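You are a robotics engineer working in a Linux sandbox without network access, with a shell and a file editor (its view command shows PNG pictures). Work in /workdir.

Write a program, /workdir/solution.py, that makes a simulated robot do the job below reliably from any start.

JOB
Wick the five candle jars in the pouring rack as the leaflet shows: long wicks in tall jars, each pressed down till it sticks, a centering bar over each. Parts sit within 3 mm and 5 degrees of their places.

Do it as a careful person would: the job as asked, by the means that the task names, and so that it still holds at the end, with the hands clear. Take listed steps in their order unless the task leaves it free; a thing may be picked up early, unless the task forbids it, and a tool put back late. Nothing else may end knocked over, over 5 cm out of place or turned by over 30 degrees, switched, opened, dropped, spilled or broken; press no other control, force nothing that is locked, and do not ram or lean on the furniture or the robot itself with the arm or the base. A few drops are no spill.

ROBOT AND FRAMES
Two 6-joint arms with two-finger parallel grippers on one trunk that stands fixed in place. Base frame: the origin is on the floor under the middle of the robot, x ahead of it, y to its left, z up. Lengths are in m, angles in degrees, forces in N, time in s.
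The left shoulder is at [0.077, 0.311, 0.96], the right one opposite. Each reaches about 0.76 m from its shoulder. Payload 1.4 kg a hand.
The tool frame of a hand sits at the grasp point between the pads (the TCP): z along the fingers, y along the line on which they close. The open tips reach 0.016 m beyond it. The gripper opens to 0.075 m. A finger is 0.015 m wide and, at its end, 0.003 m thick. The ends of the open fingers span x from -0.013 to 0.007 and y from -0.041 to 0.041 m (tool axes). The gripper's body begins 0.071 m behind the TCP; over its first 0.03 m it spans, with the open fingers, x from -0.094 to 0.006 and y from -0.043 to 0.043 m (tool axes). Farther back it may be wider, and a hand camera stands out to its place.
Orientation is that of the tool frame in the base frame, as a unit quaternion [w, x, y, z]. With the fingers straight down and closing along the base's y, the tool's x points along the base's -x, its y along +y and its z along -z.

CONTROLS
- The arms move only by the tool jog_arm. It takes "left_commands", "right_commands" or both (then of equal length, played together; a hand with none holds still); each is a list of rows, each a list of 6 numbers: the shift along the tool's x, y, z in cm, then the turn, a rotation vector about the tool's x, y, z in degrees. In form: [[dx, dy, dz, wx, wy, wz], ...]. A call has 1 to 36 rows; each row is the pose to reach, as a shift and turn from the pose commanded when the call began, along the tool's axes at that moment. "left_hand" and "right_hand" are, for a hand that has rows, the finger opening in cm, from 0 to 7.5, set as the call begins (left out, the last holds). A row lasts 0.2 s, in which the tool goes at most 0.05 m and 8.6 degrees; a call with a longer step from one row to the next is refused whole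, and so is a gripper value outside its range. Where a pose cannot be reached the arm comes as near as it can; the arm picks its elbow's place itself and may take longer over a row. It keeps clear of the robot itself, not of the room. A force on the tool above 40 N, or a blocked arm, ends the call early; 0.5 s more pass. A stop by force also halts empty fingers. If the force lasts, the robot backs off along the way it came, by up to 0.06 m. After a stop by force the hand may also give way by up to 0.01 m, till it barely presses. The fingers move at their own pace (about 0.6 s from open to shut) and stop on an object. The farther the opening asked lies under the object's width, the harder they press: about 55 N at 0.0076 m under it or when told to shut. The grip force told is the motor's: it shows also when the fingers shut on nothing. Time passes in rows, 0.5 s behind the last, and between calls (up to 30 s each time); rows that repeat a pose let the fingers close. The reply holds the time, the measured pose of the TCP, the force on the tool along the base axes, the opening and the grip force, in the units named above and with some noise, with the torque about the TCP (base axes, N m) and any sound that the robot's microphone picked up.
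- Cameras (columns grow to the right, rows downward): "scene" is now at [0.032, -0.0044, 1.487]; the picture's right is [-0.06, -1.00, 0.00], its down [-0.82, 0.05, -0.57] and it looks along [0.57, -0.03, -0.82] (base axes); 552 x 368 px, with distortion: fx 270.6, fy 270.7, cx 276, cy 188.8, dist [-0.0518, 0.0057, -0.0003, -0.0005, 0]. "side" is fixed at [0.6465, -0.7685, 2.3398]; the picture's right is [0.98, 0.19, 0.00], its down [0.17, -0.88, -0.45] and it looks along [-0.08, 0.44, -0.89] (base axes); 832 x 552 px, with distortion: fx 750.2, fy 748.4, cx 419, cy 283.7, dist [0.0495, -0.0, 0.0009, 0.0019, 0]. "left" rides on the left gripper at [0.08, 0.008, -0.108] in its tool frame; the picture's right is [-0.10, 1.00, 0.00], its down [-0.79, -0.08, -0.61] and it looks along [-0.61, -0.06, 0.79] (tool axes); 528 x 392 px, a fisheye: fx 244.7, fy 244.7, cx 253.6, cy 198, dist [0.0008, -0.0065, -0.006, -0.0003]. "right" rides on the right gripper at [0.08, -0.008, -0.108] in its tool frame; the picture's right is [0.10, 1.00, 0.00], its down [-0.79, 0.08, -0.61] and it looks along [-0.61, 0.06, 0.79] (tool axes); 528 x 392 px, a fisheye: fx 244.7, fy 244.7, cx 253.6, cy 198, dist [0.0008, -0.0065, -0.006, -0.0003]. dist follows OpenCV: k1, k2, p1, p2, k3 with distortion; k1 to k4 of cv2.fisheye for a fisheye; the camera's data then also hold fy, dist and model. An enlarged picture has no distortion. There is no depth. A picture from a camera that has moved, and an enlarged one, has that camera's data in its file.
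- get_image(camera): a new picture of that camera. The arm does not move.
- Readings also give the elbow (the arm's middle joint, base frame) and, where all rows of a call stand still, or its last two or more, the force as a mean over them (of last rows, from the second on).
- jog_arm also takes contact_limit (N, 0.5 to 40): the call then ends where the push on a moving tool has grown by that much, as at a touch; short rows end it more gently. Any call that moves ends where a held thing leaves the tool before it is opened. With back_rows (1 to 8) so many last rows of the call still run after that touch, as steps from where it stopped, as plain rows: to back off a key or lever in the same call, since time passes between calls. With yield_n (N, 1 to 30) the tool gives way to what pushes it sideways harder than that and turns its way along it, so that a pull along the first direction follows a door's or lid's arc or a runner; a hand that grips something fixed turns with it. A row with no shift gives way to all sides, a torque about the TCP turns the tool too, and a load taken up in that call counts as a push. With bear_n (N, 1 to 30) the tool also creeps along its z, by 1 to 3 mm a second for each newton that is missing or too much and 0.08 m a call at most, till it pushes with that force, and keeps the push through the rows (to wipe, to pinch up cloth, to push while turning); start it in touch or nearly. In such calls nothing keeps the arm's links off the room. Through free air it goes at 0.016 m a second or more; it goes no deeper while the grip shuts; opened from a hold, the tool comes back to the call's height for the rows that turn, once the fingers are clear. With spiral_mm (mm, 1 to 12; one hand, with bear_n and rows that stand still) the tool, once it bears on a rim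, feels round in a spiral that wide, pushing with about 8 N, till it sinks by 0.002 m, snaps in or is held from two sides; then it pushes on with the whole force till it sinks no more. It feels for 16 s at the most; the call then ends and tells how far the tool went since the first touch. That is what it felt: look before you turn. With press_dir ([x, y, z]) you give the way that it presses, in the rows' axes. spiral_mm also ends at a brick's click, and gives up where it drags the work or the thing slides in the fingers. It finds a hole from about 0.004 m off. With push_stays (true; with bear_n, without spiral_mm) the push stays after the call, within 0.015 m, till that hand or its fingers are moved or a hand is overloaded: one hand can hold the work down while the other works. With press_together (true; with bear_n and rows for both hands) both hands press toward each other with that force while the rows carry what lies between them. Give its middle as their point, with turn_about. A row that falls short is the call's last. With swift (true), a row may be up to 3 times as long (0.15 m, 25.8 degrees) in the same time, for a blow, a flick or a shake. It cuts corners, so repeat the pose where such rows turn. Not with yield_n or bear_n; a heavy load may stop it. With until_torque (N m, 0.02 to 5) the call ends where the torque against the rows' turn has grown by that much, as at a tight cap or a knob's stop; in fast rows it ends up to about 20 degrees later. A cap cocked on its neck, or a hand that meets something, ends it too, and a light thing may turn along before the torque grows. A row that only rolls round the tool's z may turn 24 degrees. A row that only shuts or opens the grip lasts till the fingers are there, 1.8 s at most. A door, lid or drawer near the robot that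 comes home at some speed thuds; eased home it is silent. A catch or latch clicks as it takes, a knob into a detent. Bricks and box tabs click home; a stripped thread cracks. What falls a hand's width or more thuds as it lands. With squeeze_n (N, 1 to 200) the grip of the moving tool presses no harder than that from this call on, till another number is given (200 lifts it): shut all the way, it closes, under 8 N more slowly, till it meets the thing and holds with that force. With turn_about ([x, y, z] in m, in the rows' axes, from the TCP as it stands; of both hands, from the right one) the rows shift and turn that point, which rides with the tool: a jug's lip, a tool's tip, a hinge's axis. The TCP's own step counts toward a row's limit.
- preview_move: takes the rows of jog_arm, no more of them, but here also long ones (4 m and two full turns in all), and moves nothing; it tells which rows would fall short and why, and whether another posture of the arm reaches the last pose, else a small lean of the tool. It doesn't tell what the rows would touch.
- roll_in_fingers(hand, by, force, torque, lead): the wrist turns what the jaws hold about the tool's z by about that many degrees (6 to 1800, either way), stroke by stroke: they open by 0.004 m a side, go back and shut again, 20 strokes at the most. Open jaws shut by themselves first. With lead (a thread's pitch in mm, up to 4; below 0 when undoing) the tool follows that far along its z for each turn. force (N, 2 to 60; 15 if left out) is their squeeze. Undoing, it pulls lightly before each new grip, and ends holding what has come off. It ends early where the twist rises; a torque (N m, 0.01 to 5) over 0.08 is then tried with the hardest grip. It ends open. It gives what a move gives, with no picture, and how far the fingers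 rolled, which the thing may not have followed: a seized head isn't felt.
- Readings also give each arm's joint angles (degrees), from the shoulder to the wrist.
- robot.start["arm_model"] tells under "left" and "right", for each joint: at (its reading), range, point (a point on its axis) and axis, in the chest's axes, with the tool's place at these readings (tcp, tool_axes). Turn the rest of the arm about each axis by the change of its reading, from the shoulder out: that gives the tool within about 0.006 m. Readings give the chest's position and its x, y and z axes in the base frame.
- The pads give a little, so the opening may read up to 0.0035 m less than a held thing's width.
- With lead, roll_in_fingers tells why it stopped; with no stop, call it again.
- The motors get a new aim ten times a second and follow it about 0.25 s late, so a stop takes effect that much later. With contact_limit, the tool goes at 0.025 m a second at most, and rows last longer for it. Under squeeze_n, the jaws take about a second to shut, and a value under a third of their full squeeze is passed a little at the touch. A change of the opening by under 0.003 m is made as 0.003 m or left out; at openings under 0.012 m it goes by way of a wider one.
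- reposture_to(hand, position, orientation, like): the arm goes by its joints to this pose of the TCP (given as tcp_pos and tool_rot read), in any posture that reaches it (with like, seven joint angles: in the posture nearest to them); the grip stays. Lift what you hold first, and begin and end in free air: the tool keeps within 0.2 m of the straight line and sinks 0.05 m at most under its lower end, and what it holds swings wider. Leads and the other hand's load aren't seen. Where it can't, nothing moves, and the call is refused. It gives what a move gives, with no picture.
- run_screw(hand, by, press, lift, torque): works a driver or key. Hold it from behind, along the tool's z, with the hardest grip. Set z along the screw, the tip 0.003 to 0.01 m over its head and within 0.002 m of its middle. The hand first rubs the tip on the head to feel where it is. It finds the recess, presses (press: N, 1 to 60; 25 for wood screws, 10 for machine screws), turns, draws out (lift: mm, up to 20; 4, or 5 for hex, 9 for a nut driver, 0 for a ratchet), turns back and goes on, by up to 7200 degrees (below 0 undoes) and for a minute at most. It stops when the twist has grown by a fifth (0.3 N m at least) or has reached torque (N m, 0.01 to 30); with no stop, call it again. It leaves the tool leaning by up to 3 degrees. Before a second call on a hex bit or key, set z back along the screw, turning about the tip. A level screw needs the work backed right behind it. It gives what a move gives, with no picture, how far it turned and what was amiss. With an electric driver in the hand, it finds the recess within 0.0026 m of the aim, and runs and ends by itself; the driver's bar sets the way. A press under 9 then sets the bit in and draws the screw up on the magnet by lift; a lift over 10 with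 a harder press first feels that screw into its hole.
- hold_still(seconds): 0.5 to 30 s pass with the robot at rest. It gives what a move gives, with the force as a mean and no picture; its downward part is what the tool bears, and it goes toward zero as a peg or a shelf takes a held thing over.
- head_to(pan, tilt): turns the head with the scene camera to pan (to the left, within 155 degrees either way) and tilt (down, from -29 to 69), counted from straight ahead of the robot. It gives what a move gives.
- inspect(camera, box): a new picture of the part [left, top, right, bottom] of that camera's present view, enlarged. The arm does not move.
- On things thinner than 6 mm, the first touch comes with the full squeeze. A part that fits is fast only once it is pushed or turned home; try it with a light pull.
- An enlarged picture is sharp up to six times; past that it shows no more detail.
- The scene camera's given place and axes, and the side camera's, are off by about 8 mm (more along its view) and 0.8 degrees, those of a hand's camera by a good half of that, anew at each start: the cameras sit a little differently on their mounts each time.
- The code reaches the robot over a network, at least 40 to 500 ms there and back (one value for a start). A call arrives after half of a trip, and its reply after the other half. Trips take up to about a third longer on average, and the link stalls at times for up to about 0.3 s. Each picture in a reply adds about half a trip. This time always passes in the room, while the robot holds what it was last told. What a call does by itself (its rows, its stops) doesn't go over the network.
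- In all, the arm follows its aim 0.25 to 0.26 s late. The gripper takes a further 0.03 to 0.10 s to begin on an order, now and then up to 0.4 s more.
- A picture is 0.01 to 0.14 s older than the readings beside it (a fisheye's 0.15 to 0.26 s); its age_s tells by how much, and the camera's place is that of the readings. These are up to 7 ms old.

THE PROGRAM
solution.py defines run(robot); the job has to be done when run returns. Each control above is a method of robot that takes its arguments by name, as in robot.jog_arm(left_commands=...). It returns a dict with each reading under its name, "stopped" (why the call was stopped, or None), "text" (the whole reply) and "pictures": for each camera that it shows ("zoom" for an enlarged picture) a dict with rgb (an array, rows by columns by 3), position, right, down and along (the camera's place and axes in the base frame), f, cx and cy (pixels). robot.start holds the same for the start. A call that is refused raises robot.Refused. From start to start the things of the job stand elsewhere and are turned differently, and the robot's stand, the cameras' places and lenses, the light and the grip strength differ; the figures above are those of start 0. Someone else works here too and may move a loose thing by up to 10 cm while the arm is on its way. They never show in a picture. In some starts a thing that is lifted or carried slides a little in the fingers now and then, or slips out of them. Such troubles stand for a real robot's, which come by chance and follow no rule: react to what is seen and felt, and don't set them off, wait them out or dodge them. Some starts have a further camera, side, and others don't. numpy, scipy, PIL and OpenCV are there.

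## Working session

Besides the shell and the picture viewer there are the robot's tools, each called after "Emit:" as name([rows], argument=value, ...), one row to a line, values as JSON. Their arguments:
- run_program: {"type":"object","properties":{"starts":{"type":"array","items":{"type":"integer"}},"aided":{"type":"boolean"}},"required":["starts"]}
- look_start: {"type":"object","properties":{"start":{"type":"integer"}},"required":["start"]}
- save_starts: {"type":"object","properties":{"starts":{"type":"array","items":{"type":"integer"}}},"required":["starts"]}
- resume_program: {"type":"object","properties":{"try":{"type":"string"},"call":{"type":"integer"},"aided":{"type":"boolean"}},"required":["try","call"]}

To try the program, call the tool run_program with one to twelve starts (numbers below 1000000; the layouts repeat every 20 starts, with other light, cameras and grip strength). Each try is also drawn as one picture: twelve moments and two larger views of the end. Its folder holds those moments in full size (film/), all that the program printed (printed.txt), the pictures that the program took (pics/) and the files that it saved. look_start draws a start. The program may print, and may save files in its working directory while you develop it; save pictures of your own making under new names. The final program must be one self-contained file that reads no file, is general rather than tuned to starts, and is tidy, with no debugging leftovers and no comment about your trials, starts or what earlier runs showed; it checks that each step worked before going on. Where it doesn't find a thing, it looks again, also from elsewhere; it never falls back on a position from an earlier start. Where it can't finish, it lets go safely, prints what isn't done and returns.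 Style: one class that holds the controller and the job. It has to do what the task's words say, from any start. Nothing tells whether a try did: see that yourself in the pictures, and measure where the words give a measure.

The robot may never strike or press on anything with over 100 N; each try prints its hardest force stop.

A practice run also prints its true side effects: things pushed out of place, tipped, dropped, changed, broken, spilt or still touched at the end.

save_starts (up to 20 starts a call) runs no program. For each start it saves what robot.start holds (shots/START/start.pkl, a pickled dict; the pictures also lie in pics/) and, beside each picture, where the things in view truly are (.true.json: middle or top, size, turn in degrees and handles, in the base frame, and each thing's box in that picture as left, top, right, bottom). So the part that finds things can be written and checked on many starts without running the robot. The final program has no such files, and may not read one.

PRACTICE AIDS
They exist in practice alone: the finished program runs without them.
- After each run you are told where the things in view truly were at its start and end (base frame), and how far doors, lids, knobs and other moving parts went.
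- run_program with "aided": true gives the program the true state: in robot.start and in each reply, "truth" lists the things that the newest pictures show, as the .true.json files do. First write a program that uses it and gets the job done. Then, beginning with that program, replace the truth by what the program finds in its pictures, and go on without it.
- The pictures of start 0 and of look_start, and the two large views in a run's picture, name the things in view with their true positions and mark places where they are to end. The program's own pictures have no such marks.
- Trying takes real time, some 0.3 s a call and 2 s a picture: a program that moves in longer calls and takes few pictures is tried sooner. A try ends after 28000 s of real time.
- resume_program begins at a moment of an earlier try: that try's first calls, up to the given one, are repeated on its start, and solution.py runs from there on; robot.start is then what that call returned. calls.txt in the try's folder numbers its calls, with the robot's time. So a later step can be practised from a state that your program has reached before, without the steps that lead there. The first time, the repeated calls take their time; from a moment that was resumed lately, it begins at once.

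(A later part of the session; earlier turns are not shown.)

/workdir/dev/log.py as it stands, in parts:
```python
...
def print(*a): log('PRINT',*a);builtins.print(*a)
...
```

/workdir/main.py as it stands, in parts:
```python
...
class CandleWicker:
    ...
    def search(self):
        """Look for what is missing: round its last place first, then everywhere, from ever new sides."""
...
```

```bash
cd /workdir && awk '/^FILL wick 0/{f=1} /^FILL wick 2/{f=0} f' runs/014_start0/out.txt | cut -c1-200 | head -230
```

```text
FILL wick 0 [1689s t772]
  PLAN right short wick at (328.1 -74.9 733.8) t9.2 y-166.6 cost 0.1 width 3 tool (341.0 -73.7 801.1) head149 lean4 side7  2s
  PICK  [1691s t772]
    jog right n1 {'right_hand': 1.7000000000000002} t781 at (357.8 -117.2 901.1) lag (-0.5 -0.5 -0.2) (0.0 0.3 -0.2) F (-0.4 -0.6 -1.3) w 0.0188 
  TRAVEL right (343.7 -69.3 845.8) head149 lean4 side7 [1696s t781]
    jog right n32  t788 at (343.0 -69.7 847.4) lag (0.1 -0.6 0.8) (0.4 0.1 -0.7) F (-1.4 -1.4 -0.7) w 0.0188 
  CHECK_LENGTH right short wick [1703s t788]
    view 130 right f1523 grain 0.008 call 480
      short wick: False q0.37/s140/v0.42 q0.33/s57/v0.58 q0.34/s4/v0.41 d (0.0 0.0 0.0) (0.0 0.0 0.0) now (328.1 -74.9 733.8) t9.2 y-166.6
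  LOSE short wick [1707s t788]
FAILURE ('wick', 0) RuntimeError('the short wick is not where it was') pick:1748 < fill:1987 < work:2082
PRINT the short wick is not where it was
CHECKPOINT 480 call 480
  BACK_OFF right [1707s t788]
    jog right n4  t793 at (345.6 -66.5 888.9) lag (-0.5 -0.1 -2.8) (-0.3 0.3 0.0) F (-1.1 -0.7 -1.9) w 0.0188 
      err (-0.4 -0.1 -2.8) (-0.3 0.3 0.0) push trim (0.0 0.0 0.0)
FILL wick 0 [1711s t793]
  PLAN right short wick at (403.3 5.5 749.9) t0.1 y99.4 cost 0.1 width 3 tool (401.0 7.1 818.4) head-36 lean10 side0  1s
  PICK  [1713s t793]
    jog right n1 {'right_hand': 1.7000000000000002} t795 at (345.8 -66.4 888.9) lag (-0.3 0.0 -2.8) (-0.3 0.3 0.0) F (-0.1 0.2 -1.2) w 0.0188 
  TRAVEL right (401.0 7.1 863.4) head-36 lean10 side0 [1714s t795]
  PARK left [1714s t795]
  TRAVEL left (290.0 440.0 970.0) head20 lean-0 side0 [1714s t795]
    jog left n2  t796 at (561.1 14.6 854.9) lag (-3.1 0.8 -6.4) (-1.7 -2.0 -0.7) F (1.9 -0.5 0.5) w 0.0644 
    jog left n24  t802 at (292.6 447.5 941.4) lag (1.9 7.2 -28.2) (-2.1 -2.7 -1.1) F (0.2 0.5 0.2) w 0.0644 
    jog left n2  t803 at (290.1 446.4 943.1) lag (-0.1 6.5 -26.9) (-2.2 -2.1 -0.7) F (0.5 -0.1 -0.9) w 0.0644 
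    jog right n30  t811 at (399.0 8.4 864.9) lag (-2.0 1.4 1.4) (-0.0 -0.3 0.6) F (-6.3 -3.8 0.5) w 0.0188 
  CHECK_LENGTH right short wick [1730s t811]
    view 131 right f1545 grain 0.008 call 488
      short wick: True q0.93/s4/v1.00 d (-0.0 -0.0 0.0) (0.0 0.0 0.0) now (403.3 5.5 749.9) t0.0 y99.4
    jog right n2  t814 at (400.7 8.9 843.3) lag (-0.4 1.9 2.4) (0.1 -0.4 0.3) F (3.4 1.4 -0.1) w 0.0188 
      err (-0.3 1.8 2.4) (0.1 -0.4 0.3) push trim (0.0 0.0 0.0)
    jog right n1  t815 at (402.2 7.2 841.8) lag (0.9 1.6 2.5) (0.2 -0.4 0.1) F (-0.3 -0.4 0.6) w 0.0188 
      err (1.2 0.1 0.8) (0.2 -0.4 0.1) push trim (0.2 -1.5 -1.7)
    view 132 right f1545 grain 0.008 call 491
      short wick: True q0.94/s3/v1.00 d (0.0 0.0 0.0) (0.0 0.0 0.0) now (403.3 5.5 749.9) t0.0 y99.4
    jog right n2  t817 at (402.7 7.2 819.7) lag (1.3 1.6 2.9) (0.1 -0.4 -0.0) F (0.8 1.1 0.7) w 0.0188 
      err (1.6 0.1 1.3) (0.1 -0.4 -0.0) push trim (0.2 -1.5 -1.7)
    jog right n1  t818 at (400.2 6.1 816.3) lag (0.1 0.6 0.3) (-0.2 -0.1 0.0) F (0.8 0.0 0.6) w 0.0188 
      err (-0.9 -1.0 -2.1) (-0.2 -0.1 0.0) push trim (-1.1 -1.6 -2.6)
    jog right n1  t818 at (399.9 5.7 815.7) lag (-0.6 -0.2 -1.8) (-0.4 -0.0 0.1) F (-5.4 -3.0 0.0) w 0.0188 
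      err (-1.2 -1.4 -2.8) (-0.4 -0.0 0.1) push trim (-0.6 -1.1 -1.1)
    jog right n1  t819 at (402.0 8.0 819.8) lag (0.5 0.9 0.5) (0.1 -0.4 0.1) F (-2.1 -0.8 -1.1) w 0.0188 
      err (0.9 0.9 1.3) (0.1 -0.4 0.1) push trim (0.3 0.0 0.9)
    jog right n1  t820 at (402.3 8.3 819.9) lag (1.3 1.6 1.5) (0.1 -0.4 0.1) F (-0.7 0.1 0.2) w 0.0188 
      err (1.2 1.2 1.4) (0.1 -0.4 0.1) push trim (-0.1 -0.4 -0.0)
    jog right n1  t821 at (400.8 7.1 817.1) lag (0.8 1.5 -0.3) (-0.1 -0.2 0.0) F (1.1 1.5 0.0) w 0.0188 
      err (-0.2 0.0 -1.3) (-0.1 -0.2 0.0) push trim (-1.1 -1.4 -1.0)
    view 133 right f1565 grain 0.009 call 498
      short wick: True q0.96/s2/v1.00 d (-0.0 0.0 0.0) (0.0 0.0 0.0) now (403.3 5.5 749.9) t0.0 y99.4
    jog right n1  t823 at (399.7 6.8 817.1) lag (-0.3 1.2 -0.5) (-0.2 -0.2 0.1) F (3.6 1.6 -0.1) w 0.0188 
      err (-1.3 -0.3 -1.4) (-0.2 -0.2 0.1) push trim (-1.1 -1.4 -1.0)
    jog right n1  t824 at (400.2 6.0 817.0) lag (-0.4 0.2 -1.5) (-0.3 -0.1 0.1) F (-0.8 -1.0 -0.3) w 0.0188 
      err (-0.8 -1.1 -1.5) (-0.3 -0.1 0.2) push trim (-0.5 -1.3 -0.0)
    jog right n1  t825 at (401.0 6.1 817.8) lag (-0.0 -0.2 -1.7) (-0.2 -0.1 0.1) F (-0.7 -0.6 0.2) w 0.0188 
      err (-0.0 -1.0 -0.7) (-0.2 -0.1 0.1) push trim (-0.0 -0.7 1.0)
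    jog right n1  t826 at (401.1 7.1 818.1) lag (0.0 0.3 -1.3) (-0.1 -0.3 0.1) F (-1.6 -0.4 -0.3) w 0.0188 
      err (0.1 0.0 -0.3) (-0.1 -0.3 0.1) push trim (-0.0 -0.2 1.0)
    jog right n1 {'right_hand': 0, 'squeeze_n': 40} t828 at (400.8 7.7 819.5) lag (-0.3 0.9 0.1) (-0.1 -0.1 -0.0) F (-0.4 -0.5 0.0) w 0.002 
  -> pick True
  INSERT right 0 [1752s t828]
  LIFT right [1752s t828]
    jog right n4  t829 at (400.0 6.6 838.6) lag (-0.9 -0.8 -6.1) (-0.4 0.6 0.1) F (0.8 -0.2 -1.4) w 0.002 
      err (-0.9 -1.1 -6.0) (-0.4 0.6 0.1) push trim (-0.0 -0.2 0.0)
    view 134 right f1565 grain 0.008 call 505
      short wick: True q0.93/s2/v0.45 d (0.6 0.1 0.3) (0.1 0.0 -0.0) now (402.6 4.7 768.8) t0.5 y99.6
  BRING short wick rise -14.2 0.0600 [1756s t829]
  TRAVEL right (494.3 -213.3 893.3) head-96 lean10 side-0 [1756s t829]
    jog right n5  t832 at (403.3 8.7 913.2) lag (1.0 0.2 0.5) (0.2 -0.1 0.0) F (-1.1 -1.7 -0.4) w 0.002 
    jog right n12  t835 at (493.4 -210.4 909.4) lag (-1.1 2.9 -3.8) (-0.1 0.5 0.3) F (5.7 0.2 -0.2) w 0.002 
    jog right n2  t836 at (493.2 -212.7 893.8) lag (-1.1 0.6 0.5) (-0.2 0.3 -0.1) F (1.0 -0.1 0.9) w 0.002 
    view 135 right f1193 grain 0.013 call 509
      short jar: True q0.86/s5/v0.84 d (-0.3 0.2 -0.0) (0.1 -0.1 -0.0) now (493.4 -216.9 757.9) t0.3 y-36.9
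      short wick: True q0.92/s4/v0.44 d (0.0 0.1 0.3) (0.7 0.1 -0.0) now (493.3 -216.7 824.4) t0.6 y39.1
  POST_WATCH short wick rise 60.0 0.0420 [1770s t836]
    jog left n26  t844 at (326.9 -128.1 918.8) lag (-4.6 5.1 -1.9) (-1.5 -1.9 -0.8) F (0.2 -0.9 0.6) w 0.0644 
    jog left n2  t845 at (328.0 -127.7 916.8) lag (-3.5 5.5 -3.9) (-1.3 -1.8 -0.5) F (-0.1 1.3 0.7) w 0.0644 
    jog left n1 {'left_hand': 7.5} t846 at (327.5 -128.0 916.6) lag (-3.1 3.8 -3.1) (-1.2 -1.5 -0.4) F (-0.7 1.8 0.3) w 0.075 
    view 136 left f836 grain 0.017 call 514
      short jar: True q0.72/s2/v0.81 q0.73/s0/v0.81 d (0.1 -0.0 -0.2) (-0.0 -0.0 0.0) now (493.5 -217.0 757.7) t0.2 y-36.9
      short wick: True q0.80/s9/v0.75 d (0.2 0.9 2.1) (-0.9 -0.4 -0.0) now (492.7 -216.1 826.4) t0.5 y38.9
    view 137 right f1159 grain 0.013 call 515
      short jar: True q0.84/s3/v0.83 d (-0.0 0.1 0.0) (0.0 -0.0 -0.0) now (493.6 -217.0 757.5) t0.2 y-36.9
      short wick: True q0.89/s1/v0.45 d (-0.0 -0.0 0.0) (0.1 0.1 0.0) now (493.2 -216.2 826.2) t0.6 y39.0
  SINK short wick rise 60.0 0.0100 0.0100 0.0015 [1793s t846]
    jog right n4  t850 at (495.3 -213.6 883.9) lag (1.1 0.4 3.3) (-0.1 -0.3 -0.1) F (0.5 1.1 0.1) w 0.002 
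      err (1.1 0.4 3.3) (-0.1 -0.3 -0.1) push trim (0.0 0.0 0.0)
    jog right n4  t852 at (493.8 -213.9 874.4) lag (0.2 0.2 3.8) (-0.2 -0.4 -0.2) F (-0.2 0.0 0.8) w 0.002 
      err (-0.5 0.1 3.8) (-0.1 -0.3 -0.2) push trim (-0.6 -0.1 0.0)
    jog right n4  t853 at (494.3 -213.9 863.7) lag (0.7 0.3 3.2) (-0.2 -0.5 -0.2) F (0.2 0.4 0.9) w 0.002 
      err (0.1 0.1 3.1) (-0.1 -0.3 -0.1) push trim (-0.6 -0.1 0.0)
    jog right n4  t855 at (494.2 -214.2 853.9) lag (0.8 -0.1 3.4) (-0.2 -0.6 -0.3) F (1.1 0.2 -0.1) w 0.002 
      err (-0.0 -0.2 3.3) (-0.1 -0.3 -0.2) push trim (-0.8 -0.1 0.0)
    jog right n4  t856 at (493.8 -213.9 844.2) lag (0.5 0.0 3.7) (0.1 -0.5 -0.2) F (-0.6 0.7 0.3) w 0.002 
      err (-0.4 0.1 3.7) (0.2 -0.1 -0.1) push trim (-0.9 -0.0 0.0)
    jog right n2  t858 at (493.0 -213.5 839.3) lag (-0.5 0.7 2.3) (0.1 0.1 -0.2) F (-1.3 0.2 -0.1) w 0.002 
      err (-1.3 0.5 2.4) (0.2 0.5 -0.0) push trim (-0.8 -0.1 0.0)
    jog right n2  t859 at (494.0 -213.5 838.1) lag (-0.3 1.0 1.1) (0.2 0.2 -0.2) F (-3.3 -0.6 -0.5) w 0.002 
      err (-0.3 0.5 1.2) (0.2 0.5 -0.0) push trim (0.0 -0.5 0.0)
  -> sink True risen 7.5
    view 138 left f1152 grain 0.014 call 523
      short jar: True q0.81/s7/v0.78 d (-0.1 0.1 0.0) (0.0 0.1 -0.0) now (493.6 -217.0 757.5) t0.3 y-36.9
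      short wick: None q0.76/s1/v0.14 d (0.0 0.0 0.0) (0.0 -0.0 0.0) now (492.8 -216.3 771.2) t0.6 y39.0
    view 139 right f1278 grain 0.013 call 524
      short jar: True q0.88/s4/v0.74 d (-0.1 0.1 0.0) (0.0 -0.0 -0.0) now (493.5 -216.8 757.5) t0.3 y-36.9
      short wick: True q0.92/s3/v0.46 d (-0.0 0.0 0.0) (0.0 0.0 0.0) now (493.6 -216.8 771.2) t0.5 y39.1
  SINK short wick rise 6.4 -0.0020 0.0015 0.0006 [1817s t859]
    jog right n2  t862 at (495.4 -213.8 836.9) lag (0.8 0.8 1.6) (0.2 -0.2 -0.2) F (1.0 -0.2 0.1) w 0.002 
      err (1.2 0.1 1.5) (0.2 -0.1 -0.1) push trim (0.4 -0.8 0.0)
    jog right n2  t863 at (493.4 -213.8 834.1) lag (-0.6 1.0 -1.2) (0.3 -0.1 -0.2) F (1.4 1.1 -0.6) w 0.002 
      err (-0.8 0.1 -1.2) (0.2 0.1 -0.0) push trim (-0.2 -0.9 0.0)
    jog right n2  t864 at (493.4 -214.1 834.0) lag (-1.0 0.8 -1.3) (0.3 -0.0 -0.3) F (-0.1 0.9 0.1) w 0.002 
      err (-0.8 -0.2 -1.3) (0.2 0.1 -0.0) push trim (0.2 -1.0 0.0)
    jog right n2  t865 at (494.0 -214.5 834.5) lag (-0.7 0.4 0.7) (0.3 -0.1 -0.3) F (0.2 -0.3 0.5) w 0.002 
      err (-0.1 -0.6 0.7) (0.1 0.0 -0.0) push trim (0.6 -1.0 0.0)
    jog right n2  t866 at (494.7 -213.8 834.5) lag (-0.1 0.9 2.2) (0.3 -0.2 -0.3) F (-0.9 0.9 0.1) w 0.002 
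      err (0.6 0.1 2.2) (0.1 -0.2 -0.1) push trim (0.7 -0.8 0.0)
    jog right n2  t867 at (494.7 -213.8 834.5) lag (0.3 1.0 2.2) (0.3 -0.3 -0.3) F (-1.4 0.8 0.1) w 0.002 
      err (0.6 0.1 2.2) (0.1 -0.2 -0.1) push trim (0.3 -0.9 0.0)
    jog right n2  t868 at (494.0 -214.2 833.2) lag (-0.1 0.7 0.9) (0.4 -0.3 -0.3) F (1.3 0.2 0.5) w 0.0022 
      err (-0.1 -0.3 0.9) (0.1 -0.2 -0.1) push trim (-0.0 -1.0 0.0)
    jog right n2  t869 at (494.1 -214.4 833.1) lag (0.0 0.4 2.3) (0.4 -0.4 -0.4) F (0.0 0.4 -1.1) w 0.0022 
      err (-0.0 -0.5 2.3) (0.1 -0.2 -0.1) push trim (-0.1 -0.9 0.0)
    jog right n2  t870 at (493.4 -215.0 831.9) lag (-0.6 -0.3 2.5) (0.2 -0.2 -0.4) F (-0.6 0.7 -0.2) w 0.0022 
      err (-0.7 -1.1 2.6) (-0.1 0.1 -0.0) push trim (-0.1 -0.8 0.0)
    jog right n2  t872 at (493.5 -214.4 831.8) lag (-0.9 -0.3 2.4) (0.2 -0.1 -0.4) F (-0.7 -0.3 -0.6) w 0.0022 
      err (-0.6 -0.5 2.5) (-0.1 0.1 -0.0) push trim (0.2 -0.2 0.0)
    jog right n2  t873 at (493.7 -213.6 830.9) lag (-1.0 0.2 1.5) (0.1 0.0 -0.3) F (-1.6 0.0 -0.2) w 0.0022 
      err (-0.5 0.3 1.6) (-0.1 0.2 0.1) push trim (0.6 0.1 0.0)
    jog right n2  t874 at (494.3 -213.8 830.3) lag (-0.8 0.1 2.4) (0.1 0.1 -0.3) F (-1.8 0.2 -0.3) w 0.0022 
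      err (0.1 0.1 2.5) (-0.1 0.3 -0.0) push trim (0.9 0.0 0.0)
    jog right n2  t875 at (494.3 -214.1 830.1) lag (-0.9 -0.2 3.7) (0.1 0.2 -0.3) F (-0.4 -0.1 2.1) w 0.0022 
      err (0.1 -0.2 3.8) (-0.1 0.3 -0.0) push trim (1.0 0.0 0.0)
    jog right n2  t876 at (494.3 -213.5 830.2) lag (-0.9 0.3 5.3) (0.1 0.0 -0.3) F (1.4 0.2 2.5) w 0.0022 
      err (0.1 0.4 5.3) (-0.0 -0.0 0.0) push trim (1.1 0.1 0.0)
    jog right n2  t877 at (494.3 -214.0 830.0) lag (-0.9 -0.1 6.6) (0.1 0.0 -0.3) F (1.5 -0.4 4.1) w 0.0022 
      err (0.1 -0.1 6.7) (-0.0 -0.0 0.0) push trim (1.0 -0.0 0.0)
    jog right n2  t878 at (494.3 -213.6 830.0) lag (-0.8 0.3 8.1) (0.2 0.1 -0.2) F (0.4 -1.2 3.8) w 0.0022 
      err (0.1 0.3 8.1) (0.0 0.1 0.1) push trim (1.0 0.0 0.0)
    jog right n2  t879 at (494.3 -213.4 829.8) lag (-0.8 0.6 9.5) (0.2 -0.1 -0.2) F (0.9 -1.3 4.4) w 0.0022 
      err (0.1 0.5 9.5) (0.0 -0.1 0.1) push trim (0.9 -0.1 0.0)
    jog right n2  t880 at (494.2 -213.6 829.8) lag (-0.7 0.6 9.5) (0.2 -0.1 -0.2) F (0.7 -1.5 4.7) w 0.0022 
      err (0.1 0.3 9.5) (0.0 -0.1 0.0) push trim (0.8 -0.4 0.0)
    jog right n2  t882 at (494.3 -213.7 829.7) lag (-0.6 0.7 10.8) (0.4 -0.1 -0.3) F (1.1 -0.8 5.7) w 0.0022 
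      err (0.2 0.2 10.8) (0.2 -0.1 -0.1) push trim (0.8 -0.5 0.0)
    jog right n2  t883 at (494.3 -213.6 829.7) lag (-0.4 0.9 12.1) (0.5 -0.2 -0.3) F (0.5 -0.3 6.8) w 0.0022 
      err (0.2 0.3 12.1) (0.2 -0.1 -0.1) push trim (0.6 -0.7 0.0)
    jog right n2  t884 at (494.3 -213.4 829.7) lag (-0.3 1.4 12.1) (0.5 -0.2 -0.3) F (-0.2 -0.9 5.4) w 0.0022 
      err (0.2 0.5 12.1) (0.2 -0.1 -0.1) push trim (0.5 -1.0 0.0)
    jog right n2  t885 at (494.3 -213.4 829.7) lag (-0.2 1.7 12.1) (0.6 -0.2 -0.3) F (-0.8 -1.1 5.9) w 0.0022 
      err (0.2 0.5 12.1) (0.2 -0.1 -0.1) push trim (0.3 -1.3 0.0)
  -> sink False risen -0.7
  BEAR_DOWN short wick rise -12.8  [1931s t885]
    jog right n2  t886 at (493.4 -213.7 830.7) lag (0.1 2.5 2.1) (0.7 -0.3 -0.2) F (-0.6 0.8 -1.4) w 0.0022 
    jog right n5  t888 at (493.5 -215.7 829.5) lag (7.3 4.9 13.6) (2.1 -2.2 -0.0) F (0.3 1.8 3.1) w 0.0022 
    jog right n5  t890 at (492.8 -215.4 828.3) lag (15.2 10.3 26.6) (3.6 -4.2 -0.1) F (-2.4 -0.2 7.1) w 0.0022 
    jog right n5  t891 at (492.7 -216.3 827.6) lag (24.3 14.6 39.4) (5.4 -6.3 -0.3) F (-0.5 -0.1 10.6) w 0.0022 
    jog right n5  t893 at (492.1 -216.1 825.8) lag (33.4 20.1 50.5) (7.0 -8.3 -0.5) F (-0.9 0.9 13.9) w 0.0022 
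       TEXT heard: snap
    jog right n8  t895 at (493.7 -214.1 829.3) lag (0.4 2.1 0.6) (0.4 -0.1 -0.0) F (1.1 -0.6 0.3) w 0.0022 
  STICKS short wick rise 0.0 0 [1986s t895]
    jog right n2  t896 at (494.1 -214.7 829.6) lag (-1.1 0.3 -2.5) (-0.1 0.4 -0.1) F (-0.8 0.5 -0.1) w 0.0022 
      err (-0.1 -0.8 -0.9) (-0.3 0.3 0.2) push -0.4 trim (0.2 -1.6 0.0)
    jog right n2  t897 at (494.0 -214.8 829.9) lag (-1.9 -0.2 -3.7) (-0.1 0.6 -0.1) F (-1.1 0.4 -0.5) w 0.0022 
      err (-0.1 -0.9 -0.6) (-0.1 0.3 0.2) push -0.8 trim (0.2 -1.6 0.0)
    jog right n2  t898 at (495.1 -214.2 829.6) lag (-1.6 -0.1 -5.4) (-0.3 0.5 -0.2) F (0.6 -0.4 -1.0) w 0.0022 
      err (0.9 -0.3 -0.8) (-0.2 -0.0 0.1) push -1.2000000000000002 trim (0.2 -1.6 0.0)
    jog right n2  t900 at (494.8 -214.3 829.7) lag (-2.6 -0.7 -6.8) (-0.6 0.8 -0.1) F (-0.7 0.5 -1.7) w 0.0022 
      err (0.7 -0.4 -0.7) (-0.2 0.1 0.2) push -1.6 trim (0.2 -1.6 0.0)
    jog right n2  t901 at (494.9 -214.1 830.0) lag (-3.3 -1.0 -8.0) (-0.4 1.0 -0.2) F (0.2 0.5 -0.9) w 0.0022 
      err (0.8 -0.2 -0.5) (0.1 0.1 0.1) push -2.0 trim (0.2 -1.6 0.0)
    jog right n2  t902 at (495.2 -214.5 831.3) lag (-3.7 -2.0 -8.2) (-0.6 1.1 -0.3) F (4.5 0.0 -1.2) w 0.0022 
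      err (1.1 -0.6 0.8) (0.1 -0.1 0.1) push -2.4 trim (0.2 -1.6 0.0)
    jog right n2  t903 at (495.0 -214.2 831.8) lag (-4.7 -2.1 -9.3) (-0.9 1.4 -0.2) F (-0.9 0.1 -1.3) w 0.0022 
      err (0.9 -0.3 1.3) (0.0 -0.0 0.2) push -2.8000000000000003 trim (0.2 -1.6 0.0)
    jog right n2  t904 at (495.3 -213.7 833.3) lag (-5.1 -2.2 -9.3) (-1.0 1.7 -0.2) F (-0.5 0.7 -1.6) w 0.0022 
      err (1.2 0.2 2.8) (0.1 0.0 0.2) push -3.2 trim (0.2 -1.6 0.0)
    jog right n2  t905 at (495.1 -214.2 834.1) lag (-6.0 -3.2 -10.0) (-1.0 1.8 -0.3) F (0.9 0.0 -1.0) w 0.0022 
      err (1.0 -0.3 3.6) (0.3 -0.1 0.1) push -3.6 trim (0.2 -1.6 0.0)
    jog right n2  t906 at (495.1 -213.8 835.1) lag (-6.8 -3.2 -10.6) (-1.3 1.9 -0.2) F (1.1 -0.3 -1.3) w 0.0022 
      err (1.0 0.1 4.6) (0.2 -0.2 0.2) push -4.0 trim (0.2 -1.6 0.0)
    view 140 left f1158 grain 0.014 call 563
      short jar: True q0.78/s4/v0.82 d (0.9 1.0 5.2) (0.5 0.7 0.0) now (494.4 -215.8 762.7) t1.1 y-36.9
      short wick: None - d (0.0 0.0 0.0) (-0.0 -0.0 0.0) now (494.7 -216.5 768.2) t0.3 y39.2
    view 141 right f1252 grain 0.013 call 564
      short jar: True q0.92/s6/v0.75 d (0.2 0.1 0.3) (0.1 -0.3 -0.0) now (494.6 -215.7 763.0) t1.0 y-36.9
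      short wick: True q0.86/s1/v0.39 d (-0.1 0.0 0.0) (0.0 0.0 0.0) now (494.8 -216.6 767.6) t0.2 y39.3
  SINK short wick rise 3.9 -0.0150 0.0040 0.0040 [2041s t906]
    jog right n5  t910 at (494.0 -214.1 831.3) lag (-1.5 0.2 0.7) (0.3 0.1 0.1) F (-1.5 0.5 -0.2) w 0.0022 
      err (-1.3 -1.5 0.8) (-0.1 0.3 0.4) push trim (0.2 -1.6 0.0)
    jog right n2  t911 at (494.4 -213.7 828.7) lag (-1.9 -0.1 2.2) (0.3 0.2 0.0) F (1.9 -0.1 2.3) w 0.0022 
      err (-0.9 -1.1 2.3) (-0.1 0.3 0.2) push trim (0.9 -0.9 0.0)
    jog right n2  t912 at (494.3 -213.5 828.4) lag (-2.5 -0.5 5.9) (0.2 0.3 0.1) F (1.4 -0.3 3.6) w 0.0022 
      err (-1.0 -0.9 6.0) (-0.1 0.3 0.2) push trim (1.5 -0.4 0.0)
    jog right n2  t913 at (494.3 -213.1 828.1) lag (-3.1 -0.6 9.6) (0.2 0.4 0.2) F (-0.4 -1.0 4.7) w 0.0022 
      err (-1.0 -0.5 9.7) (-0.1 0.3 0.2) push trim (2.1 0.1 0.0)
    jog right n2  t914 at (494.4 -213.1 827.8) lag (-3.6 -0.9 13.3) (0.2 0.4 0.2) F (-1.2 -1.5 5.6) w 0.0022 
      err (-0.9 -0.5 13.4) (-0.1 0.3 0.2) push trim (2.7 0.4 0.0)
    jog right n2  t916 at (494.5 -212.8 827.6) lag (-4.0 -0.9 17.1) (0.2 0.6 0.3) F (-1.3 -1.3 6.8) w 0.0022 
      err (-0.8 -0.2 17.2) (-0.0 0.3 0.2) push trim (3.2 0.6 0.0)
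    jog right n2  t917 at (494.6 -212.5 827.5) lag (-4.5 -0.7 21.0) (0.5 0.6 0.2) F (-2.8 -1.3 8.9) w 0.0022 
      err (-0.7 0.2 21.0) (0.2 0.2 0.1) push trim (3.8 0.7 0.0)
    jog right n2  t918 at (494.9 -212.3 827.2) lag (-4.6 -0.4 24.8) (1.0 0.6 0.2) F (-4.5 -1.4 9.0) w 0.0022 
      err (-0.4 0.3 24.8) (0.7 0.2 -0.0) push trim (4.2 0.5 0.0)
  -> sink False risen -3.3
  REGISTER short jar 0 [2096s t918]
  -> sticks True risen -3.3
  RELEASE right [2096s t918]
    jog right n2  t919 at (495.0 -212.4 829.1) lag (-3.6 0.5 3.4) (0.7 0.3 0.1) F (-2.1 -0.7 -0.6) w 0.0022 
      err (0.1 0.0 1.9) (0.0 0.0 -0.1) push trim (4.5 0.0 0.0)
    jog right n1 {'right_hand': 1.7000000000000002} t920 at (495.9 -212.8 828.5) lag (-2.7 0.1 2.8) (0.7 0.3 0.1) F (-1.3 -0.9 -0.5) w 0.0171 
  BACK_OFF right [2106s t920]
    jog right n4  t922 at (500.9 -212.9 869.8) lag (-0.0 -0.2 -3.7) (0.4 0.4 -0.2) F (3.0 0.7 -0.6) w 0.0171 
      err (4.6 -0.1 -3.7) (-0.2 -0.1 -0.3) push trim (4.5 0.0 0.0)
    view 142 left f1198 grain 0.013 call 576
      short jar: True q0.83/s2/v0.80 d (0.6 0.2 0.3) (-0.0 -0.1 0.1) now (494.6 -216.4 758.0) t0.1 y-36.9
      short wick: True q0.81/s7/v0.34 d (-0.3 -1.2 2.3) (-0.2 0.9 0.0) now (493.6 -215.9 762.7) t1.4 y39.0
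    view 143 right f1438 grain 0.012 call 577
      short jar: True q0.89/s1/v0.81 d (-0.1 0.1 0.0) (0.0 0.0 -0.0) now (494.5 -216.1 757.9) t0.2 y-36.9
      short wick: True q0.88/s3/v0.93 d (0.7 -0.6 0.1) (-0.7 -1.1 0.0) now (494.4 -216.4 762.7) t0.1 y39.0
  SITS short wick 0 True [0.99 0.24]
  REGISTER short wick 0 [2112s t922]
PRINT the short wick is in place at ring 1
CHECKPOINT 577 call 577
```

```bash
cd /workdir && cat dev/lags.py; grep -n "jog" runs/014_start0/out.txt | python3 -c "
import sys,re
import numpy as np
prev={}
for l in sys.stdin:
    m=re.search(r'(\d+):\s+jog (\w+) n(\d+).*? t(\d+) at \((.*?)\) lag \((.*?)\) \((.*?)\) F \((.*?)\)',l)
    if not m: continue
    lag=np.array(m[6].split(),float);rot=np.array(m[7].split(),float);F=np.array(m[8].split(),float)
    if (np.linalg.norm(lag)>9 or np.linalg.norm(rot)>1.5) and F[2]<2.5: print(l.strip()[:170])
"
```

```text
import re,sys,numpy as np
for run in sys.argv[1:]:
    L=open(f'runs/{run}/out.txt').read().split('\n');cur=None
    for i,l in enumerate(L):
        if l.startswith('  SINK'):cur=[];head=l.split('[')[0];at=''
        elif cur is not None and l.startswith('      err'):cur.append(float(re.findall(r'-?\d+\.\d',l)[2]))
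        elif cur is not None and l.startswith('    jog'):at=l.split()[1]+re.search(r'at (\(.*?\))',l).group(1)
        elif l.startswith('  -> sink'):
            if '0.0100 0.0015' in head:print(run[4:],head[7:30],at,' '.join(f'{x:.1f}' for x in cur))
            cur=None
341:    jog right n5  t303 at (454.8 182.9 808.4) lag (-0.7 -5.8 -14.3) (-1.4 1.1 -0.3) F (-4.2 -4.6 -1.0) w 0.049
347:    jog right n4  t305 at (454.7 184.3 861.7) lag (-1.6 -3.3 -14.9) (-1.1 0.8 -0.2) F (-0.9 -0.3 -2.0) w 0.049
348:    jog right n19  t310 at (491.3 -213.5 868.7) lag (-1.9 1.8 -4.2) (0.1 1.4 0.7) F (0.8 1.5 -0.5) w 0.049
444:    jog right n4  t367 at (490.3 -214.1 796.3) lag (9.9 -3.6 6.0) (-1.0 -2.6 -0.8) F (3.2 0.0 -0.4) w 0.049
446:    jog right n1 {'right_hand': 6.4} t368 at (485.8 -213.1 793.6) lag (5.2 -2.4 3.1) (-0.7 -1.2 -0.6) F (0.5 -0.5 -0.1) w 0.0641
497:    jog left n4  t403 at (538.2 367.5 800.9) lag (-3.7 -0.3 -9.2) (-0.4 1.2 -0.0) F (-0.1 -0.7 -2.1) w 0.049
507:    jog left n5  t411 at (536.7 370.0 872.1) lag (-3.4 -1.1 -8.8) (-0.4 1.0 -0.1) F (-3.5 -0.7 -1.9) w 0.049
606:    jog left n6  t473 at (549.4 -69.5 802.7) lag (6.9 -4.3 -0.5) (-1.0 -1.5 0.0) F (-4.8 2.7 -0.8) w 0.049
607:    jog left n5  t475 at (549.5 -68.9 801.2) lag (14.2 -9.4 12.5) (-2.5 -3.5 -0.3) F (3.5 -2.5 -0.1) w 0.049
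608:    jog left n3  t477 at (549.6 -69.6 802.4) lag (7.1 -4.4 -0.8) (-0.8 -1.6 -0.2) F (7.3 -4.3 -2.4) w 0.049
609:    jog left n6  t479 at (540.6 -62.1 821.4) lag (-3.6 4.1 -16.1) (1.2 1.5 -0.1) F (-1.6 0.4 -2.3) w 0.049
612:    jog left n2  t480 at (540.5 -62.4 821.3) lag (-3.7 3.7 -13.5) (1.2 1.5 -0.1) F (0.6 -0.3 -2.2) w 0.049
614:    jog left n3  t481 at (545.9 -67.2 826.8) lag (-3.4 3.2 -7.7) (0.9 0.8 -0.2) F (-7.3 4.9 -0.2) w 0.049
630:    jog left n3  t489 at (546.3 -67.6 808.3) lag (-2.0 3.2 -11.9) (0.9 1.0 -0.4) F (2.3 -1.5 -1.1) w 0.049
632:    jog left n2  t490 at (546.4 -67.3 807.8) lag (-2.3 3.6 -12.4) (1.0 1.3 -0.4) F (-3.0 1.7 -0.9) w 0.049
634:    jog left n2  t491 at (546.2 -68.0 807.5) lag (-2.8 3.0 -12.7) (0.9 1.1 -0.2) F (-3.9 3.3 -1.0) w 0.049
636:    jog left n2  t492 at (546.4 -67.4 808.0) lag (-3.0 3.6 -10.8) (1.0 1.3 -0.2) F (0.8 -0.5 -1.0) w 0.049
638:    jog left n2  t493 at (546.2 -67.5 808.0) lag (-3.4 3.6 -10.8) (1.0 1.4 -0.2) F (-1.0 1.7 -0.8) w 0.049
640:    jog left n2  t494 at (546.2 -67.6 808.0) lag (-3.8 3.6 -10.8) (1.0 1.5 -0.2) F (-0.5 0.9 -1.1) w 0.049
642:    jog left n2  t495 at (547.7 -68.4 807.7) lag (-2.5 2.9 -9.5) (0.8 1.2 -0.2) F (-4.3 3.5 -0.8) w 0.049
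644:    jog left n2  t496 at (547.7 -68.1 807.7) lag (-2.1 2.8 -9.5) (0.7 1.2 -0.2) F (1.9 -0.8 -0.9) w 0.049
646:    jog left n2  t497 at (547.2 -67.7 807.2) lag (-2.1 2.9 -10.0) (0.7 1.2 -0.2) F (0.6 0.0 0.2) w 0.049
648:    jog left n2  t499 at (547.0 -68.0 807.2) lag (-2.1 2.5 -8.9) (0.6 1.2 -0.2) F (1.8 -1.1 -0.2) w 0.049
650:    jog left n2  t500 at (547.1 -67.9 807.2) lag (-1.8 2.4 -8.9) (0.4 1.1 -0.2) F (1.1 -0.7 -0.5) w 0.049
652:    jog left n2  t501 at (546.6 -67.2 806.6) lag (-2.1 2.9 -9.5) (0.8 1.1 -0.1) F (-0.9 1.5 -1.3) w 0.049
680:    jog left n2  t514 at (547.6 -67.7 798.2) lag (5.5 -3.4 4.7) (-1.2 -1.1 -0.1) F (3.6 -2.9 0.3) w 0.049
682:    jog left n1 {'left_hand': 6.4} t516 at (548.0 -67.4 798.2) lag (5.9 -3.1 4.7) (-1.4 -1.3 -0.0) F (-0.1 0.3 -0.8) w 0.0641
684:    jog left n5  t517 at (543.1 -63.6 833.9) lag (-0.9 1.1 -9.6) (0.5 0.9 -0.0) F (0.5 0.2 -0.4) w 0.0641
735:    jog left n4  t548 at (573.8 284.7 809.6) lag (-3.5 1.0 -10.8) (0.4 1.3 -0.0) F (-0.5 0.3 -2.3) w 0.0487
741:    jog left n3  t550 at (570.8 284.8 834.1) lag (-3.9 -0.2 -9.9) (0.3 1.3 0.2) F (0.0 -0.2 -0.3) w 0.0487
860:    jog right n4  t619 at (301.2 157.4 824.5) lag (-3.1 -1.6 -12.5) (-1.0 1.0 0.1) F (0.0 -0.9 -1.6) w 0.0487
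866:    jog right n5  t621 at (301.2 157.1 905.9) lag (-2.8 -0.7 -13.6) (-1.1 0.9 -0.0) F (-0.3 -0.5 -1.4) w 0.0487
1011:    jog left n5  t710 at (683.9 287.8 813.8) lag (-6.5 -0.9 -17.7) (0.0 2.5 0.0) F (-3.3 0.2 -1.4) w 0.0493
1017:    jog left n5  t713 at (685.2 287.1 884.6) lag (-3.3 -1.0 -14.9) (-0.2 1.7 0.0) F (4.2 0.1 -0.9) w 0.0493
1018:    jog left n14  t716 at (577.9 6.6 887.1) lag (-1.5 2.9 -12.2) (1.1 1.7 1.0) F (2.5 -0.9 -1.2) w 0.0493
1019:    jog left n4  t718 at (578.7 5.5 843.0) lag (-1.5 2.6 -3.9) (1.0 1.1 0.7) F (-0.9 0.6 -0.9) w 0.0493
1037:    jog left n2  t731 at (576.4 6.1 829.4) lag (-2.0 3.0 -7.4) (0.9 1.2 0.5) F (-2.0 1.3 -0.8) w 0.0493
1039:    jog left n2  t732 at (577.1 6.9 827.5) lag (-1.8 4.3 -7.2) (1.0 1.3 0.4) F (0.6 -1.2 -0.9) w 0.0493
1053:    jog left n2  t738 at (575.4 5.2 825.1) lag (-2.6 3.2 -7.7) (1.0 1.2 0.2) F (-5.3 2.3 0.1) w 0.0493
1055:    jog left n2  t739 at (576.8 5.4 826.0) lag (-2.1 3.6 -6.8) (0.9 1.2 0.1) F (-2.2 0.9 -1.0) w 0.0493
1061:    jog left n2  t743 at (575.1 5.9 820.5) lag (-3.4 3.6 -10.9) (0.7 1.4 0.2) F (-6.5 2.3 -0.8) w 0.0493
1071:    jog left n2  t748 at (576.7 5.4 818.1) lag (-3.0 2.3 -8.7) (0.5 1.1 0.3) F (1.4 -0.9 -0.5) w 0.0493
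1111:    jog left n3  t768 at (576.2 5.6 807.3) lag (7.2 -7.1 6.2) (-2.0 -2.5 -0.8) F (4.5 -3.4 -1.2) w 0.0493
1113:    jog left n1 {'left_hand': 6.43} t770 at (577.2 6.2 807.2) lag (8.1 -6.5 6.1) (-2.1 -2.7 -0.8) F (-0.7 -0.2 0.3) w 0.0644
1115:    jog left n5  t772 at (565.1 14.4 845.3) lag (-1.8 1.2 -7.1) (-2.1 -2.2 -0.7) F (-0.9 0.3 -0.5) w 0.0644
1150:    jog left n2  t796 at (561.1 14.6 854.9) lag (-3.1 0.8 -6.4) (-1.7 -2.0 -0.7) F (1.9 -0.5 0.5) w 0.0644
1151:    jog left n24  t802 at (292.6 447.5 941.4) lag (1.9 7.2 -28.2) (-2.1 -2.7 -1.1) F (0.2 0.5 0.2) w 0.0644
1152:    jog left n2  t803 at (290.1 446.4 943.1) lag (-0.1 6.5 -26.9) (-2.2 -2.1 -0.7) F (0.5 -0.1 -0.9) w 0.0644
1202:    jog left n26  t844 at (326.9 -128.1 918.8) lag (-4.6 5.1 -1.9) (-1.5 -1.9 -0.8) F (0.2 -0.9 0.6) w 0.0644
1203:    jog left n2  t845 at (328.0 -127.7 916.8) lag (-3.5 5.5 -3.9) (-1.3 -1.8 -0.5) F (-0.1 1.3 0.7) w 0.0644
1204:    jog left n1 {'left_hand': 7.5} t846 at (327.5 -128.0 916.6) lag (-3.1 3.8 -3.1) (-1.2 -1.5 -0.4) F (-0.7 1.8 0.3) w 0.075
1298:    jog right n2  t902 at (495.2 -214.5 831.3) lag (-3.7 -2.0 -8.2) (-0.6 1.1 -0.3) F (4.5 0.0 -1.2) w 0.0022
1300:    jog right n2  t903 at (495.0 -214.2 831.8) lag (-4.7 -2.1 -9.3) (-0.9 1.4 -0.2) F (-0.9 0.1 -1.3) w 0.0022
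1302:    jog right n2  t904 at (495.3 -213.7 833.3) lag (-5.1 -2.2 -9.3) (-1.0 1.7 -0.2) F (-0.5 0.7 -1.6) w 0.0022
1304:    jog right n2  t905 at (495.1 -214.2 834.1) lag (-6.0 -3.2 -10.0) (-1.0 1.8 -0.3) F (0.9 0.0 -1.0) w 0.0022
1306:    jog right n2  t906 at (495.1 -213.8 835.1) lag (-6.8 -3.2 -10.6) (-1.3 1.9 -0.2) F (1.1 -0.3 -1.3) w 0.0022
1357:    jog left n26  t931 at (290.3 443.3 955.3) lag (-0.2 3.2 -14.3) (-0.7 -1.2 -0.6) F (-1.8 -0.4 0.0) w 0.075
1358:    jog left n2  t932 at (289.7 442.3 956.4) lag (-0.4 2.3 -13.6) (-0.8 -0.8 -0.3) F (-0.9 -1.3 -1.0) w 0.075
1478:    jog right n2  t1020 at (551.0 -75.0 833.1) lag (2.9 4.1 7.3) (1.0 -1.2 0.0) F (-0.1 -0.7 1.2) w 0.0022
1480:    jog right n2  t1021 at (551.2 -75.0 833.0) lag (3.4 4.1 8.7) (1.0 -1.1 0.2) F (-1.2 1.1 1.0) w 0.0022
1482:    jog right n2  t1022 at (551.2 -74.9 832.9) lag (3.6 4.1 10.1) (1.1 -1.1 0.2) F (0.3 0.9 1.6) w 0.0022
1486:    jog right n2  t1023 at (551.0 -75.0 833.4) lag (5.0 4.4 3.0) (1.1 -1.6 0.2) F (-0.9 0.3 -0.5) w 0.0022
1491:    jog right n8  t1031 at (551.0 -74.4 832.4) lag (4.9 5.1 2.0) (1.0 -1.3 0.1) F (0.5 -0.5 0.0) w 0.0022
1508:    jog right n3  t1040 at (550.5 -73.9 834.8) lag (3.4 5.7 1.5) (1.1 -0.9 0.5) F (5.1 2.6 -0.8) w 0.0022
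1512:    jog right n2  t1042 at (550.8 -74.7 832.0) lag (3.4 5.9 6.8) (1.1 -0.8 0.3) F (-0.6 1.0 1.8) w 0.0022
1542:    jog right n4  t1057 at (549.1 -75.0 832.9) lag (9.0 4.7 6.4) (-0.2 -2.9 0.2) F (3.9 3.0 -0.2) w 0.0022
1669:    jog left n2  t1145 at (601.2 74.8 829.6) lag (3.8 -0.8 7.8) (-0.8 -1.3 0.2) F (-1.1 0.9 -0.2) w 0.002
1671:    jog left n2  t1146 at (601.3 74.9 829.5) lag (4.1 -0.9 8.7) (-0.9 -1.4 0.2) F (-0.8 0.6 1.5) w 0.002
1673:    jog left n2  t1147 at (601.4 74.9 830.0) lag (4.6 -1.0 9.2) (-0.8 -1.3 0.1) F (3.8 -2.9 0.0) w 0.002
1675:    jog left n2  t1148 at (601.4 75.2 829.5) lag (4.8 -0.8 10.0) (-0.9 -1.3 0.1) F (-0.5 1.0 1.6) w 0.002
1679:    jog left n2  t1149 at (600.1 74.8 830.9) lag (5.6 -1.9 3.4) (-0.8 -1.5 0.1) F (-0.2 0.3 0.4) w 0.002
1680:    jog left n6  t1151 at (599.6 74.8 828.7) lag (18.7 -7.0 22.9) (-2.1 -4.9 0.2) F (1.0 0.2 2.4) w 0.002
1685:    jog left n11  t1160 at (600.4 73.7 829.4) lag (5.9 -3.1 1.9) (-0.7 -1.6 0.1) F (7.0 -2.4 -0.6) w 0.002
1695:    jog left n2  t1166 at (600.9 75.6 833.7) lag (-2.7 2.3 -10.0) (0.2 1.0 0.0) F (-3.4 1.9 -1.4) w 0.002
1714:    jog left n2  t1175 at (601.1 75.6 828.1) lag (-0.5 1.3 9.6) (0.0 0.0 0.1) F (-3.8 1.0 2.2) w 0.002
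1874:    jog right n2  t1267 at (524.1 -147.9 849.7) lag (3.1 -0.3 8.5) (0.2 -1.4 0.1) F (-1.0 -0.6 1.8) w 0.0022
1878:    jog right n2  t1269 at (524.4 -147.5 849.8) lag (3.2 -0.4 10.0) (0.1 -1.5 -0.2) F (-0.3 0.6 1.6) w 0.0022
1882:    jog right n2  t1271 at (524.9 -147.4 849.2) lag (3.8 -0.7 12.4) (-0.0 -1.6 -0.2) F (-2.9 -0.4 1.1) w 0.0022
1884:    jog right n2  t1272 at (524.8 -147.1 849.4) lag (4.0 -0.6 12.6) (-0.1 -1.7 -0.3) F (-2.0 -0.6 2.4) w 0.0022
1896:    jog right n3  t1278 at (524.5 -147.8 849.9) lag (6.3 -1.1 2.2) (-0.3 -1.9 -0.3) F (-0.7 -0.5 0.3) w 0.0022
1902:    jog right n8  t1288 at (524.5 -148.0 849.5) lag (6.3 -1.3 1.8) (0.1 -1.5 -0.3) F (2.0 2.1 -1.8) w 0.0022
1945:    jog right n2  t1308 at (523.6 -147.6 848.9) lag (4.5 1.3 3.2) (0.2 -1.9 -0.1) F (-1.5 -0.8 -0.1) w 0.0022
2114:    jog left n6  t1415 at (579.0 0.6 851.0) lag (4.1 -2.0 8.6) (-0.9 -1.5 0.2) F (-2.3 1.8 -1.0) w 0.002
2131:    jog left n2  t1430 at (579.2 -0.2 845.6) lag (-2.7 1.2 -11.3) (0.7 0.9 -0.0) F (-4.6 2.1 -0.8) w 0.002
2134:    jog left n2  t1431 at (579.9 -0.3 848.1) lag (-3.5 2.0 -11.6) (0.9 1.4 -0.1) F (-1.4 1.3 -1.3) w 0.002
2137:    jog left n2  t1432 at (579.9 -0.4 848.6) lag (-4.7 2.7 -14.0) (1.2 1.8 0.1) F (-1.0 1.3 -1.5) w 0.002
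2140:    jog left n2  t1434 at (580.1 -0.5 848.9) lag (-5.8 3.3 -16.5) (1.4 2.2 0.1) F (1.3 -1.1 -0.8) w 0.002
2143:    jog left n2  t1435 at (579.7 -0.1 849.9) lag (-7.5 4.5 -18.4) (1.5 2.5 0.1) F (2.6 -1.4 -1.3) w 0.002
2199:    jog left n4  t1456 at (578.8 -0.4 844.5) lag (5.9 -1.5 5.9) (-0.6 -2.0 0.1) F (1.1 -1.4 0.4) w 0.002
2205:    jog left n4  t1458 at (561.8 7.5 872.6) lag (-4.5 2.7 -11.1) (0.9 1.3 0.1) F (3.2 -0.8 -1.2) w 0.0171
2282:    jog left n15  t1503 at (363.0 -4.9 963.2) lag (-0.6 1.5 -4.2) (1.0 1.3 0.1) F (1.1 -1.1 0.4) w 0.0171
2446:    jog right n3  t1563 at (576.5 -373.4 784.6) lag (-2.1 -0.2 -9.1) (0.2 0.9 -0.1) F (-2.5 0.9 -1.0) w 0.065
3241:    jog right n4  t1915 at (380.9 -2.8 769.2) lag (1.2 7.8 5.5) (2.1 0.5 0.1) F (3.1 2.6 0.4) w 0.0154
```

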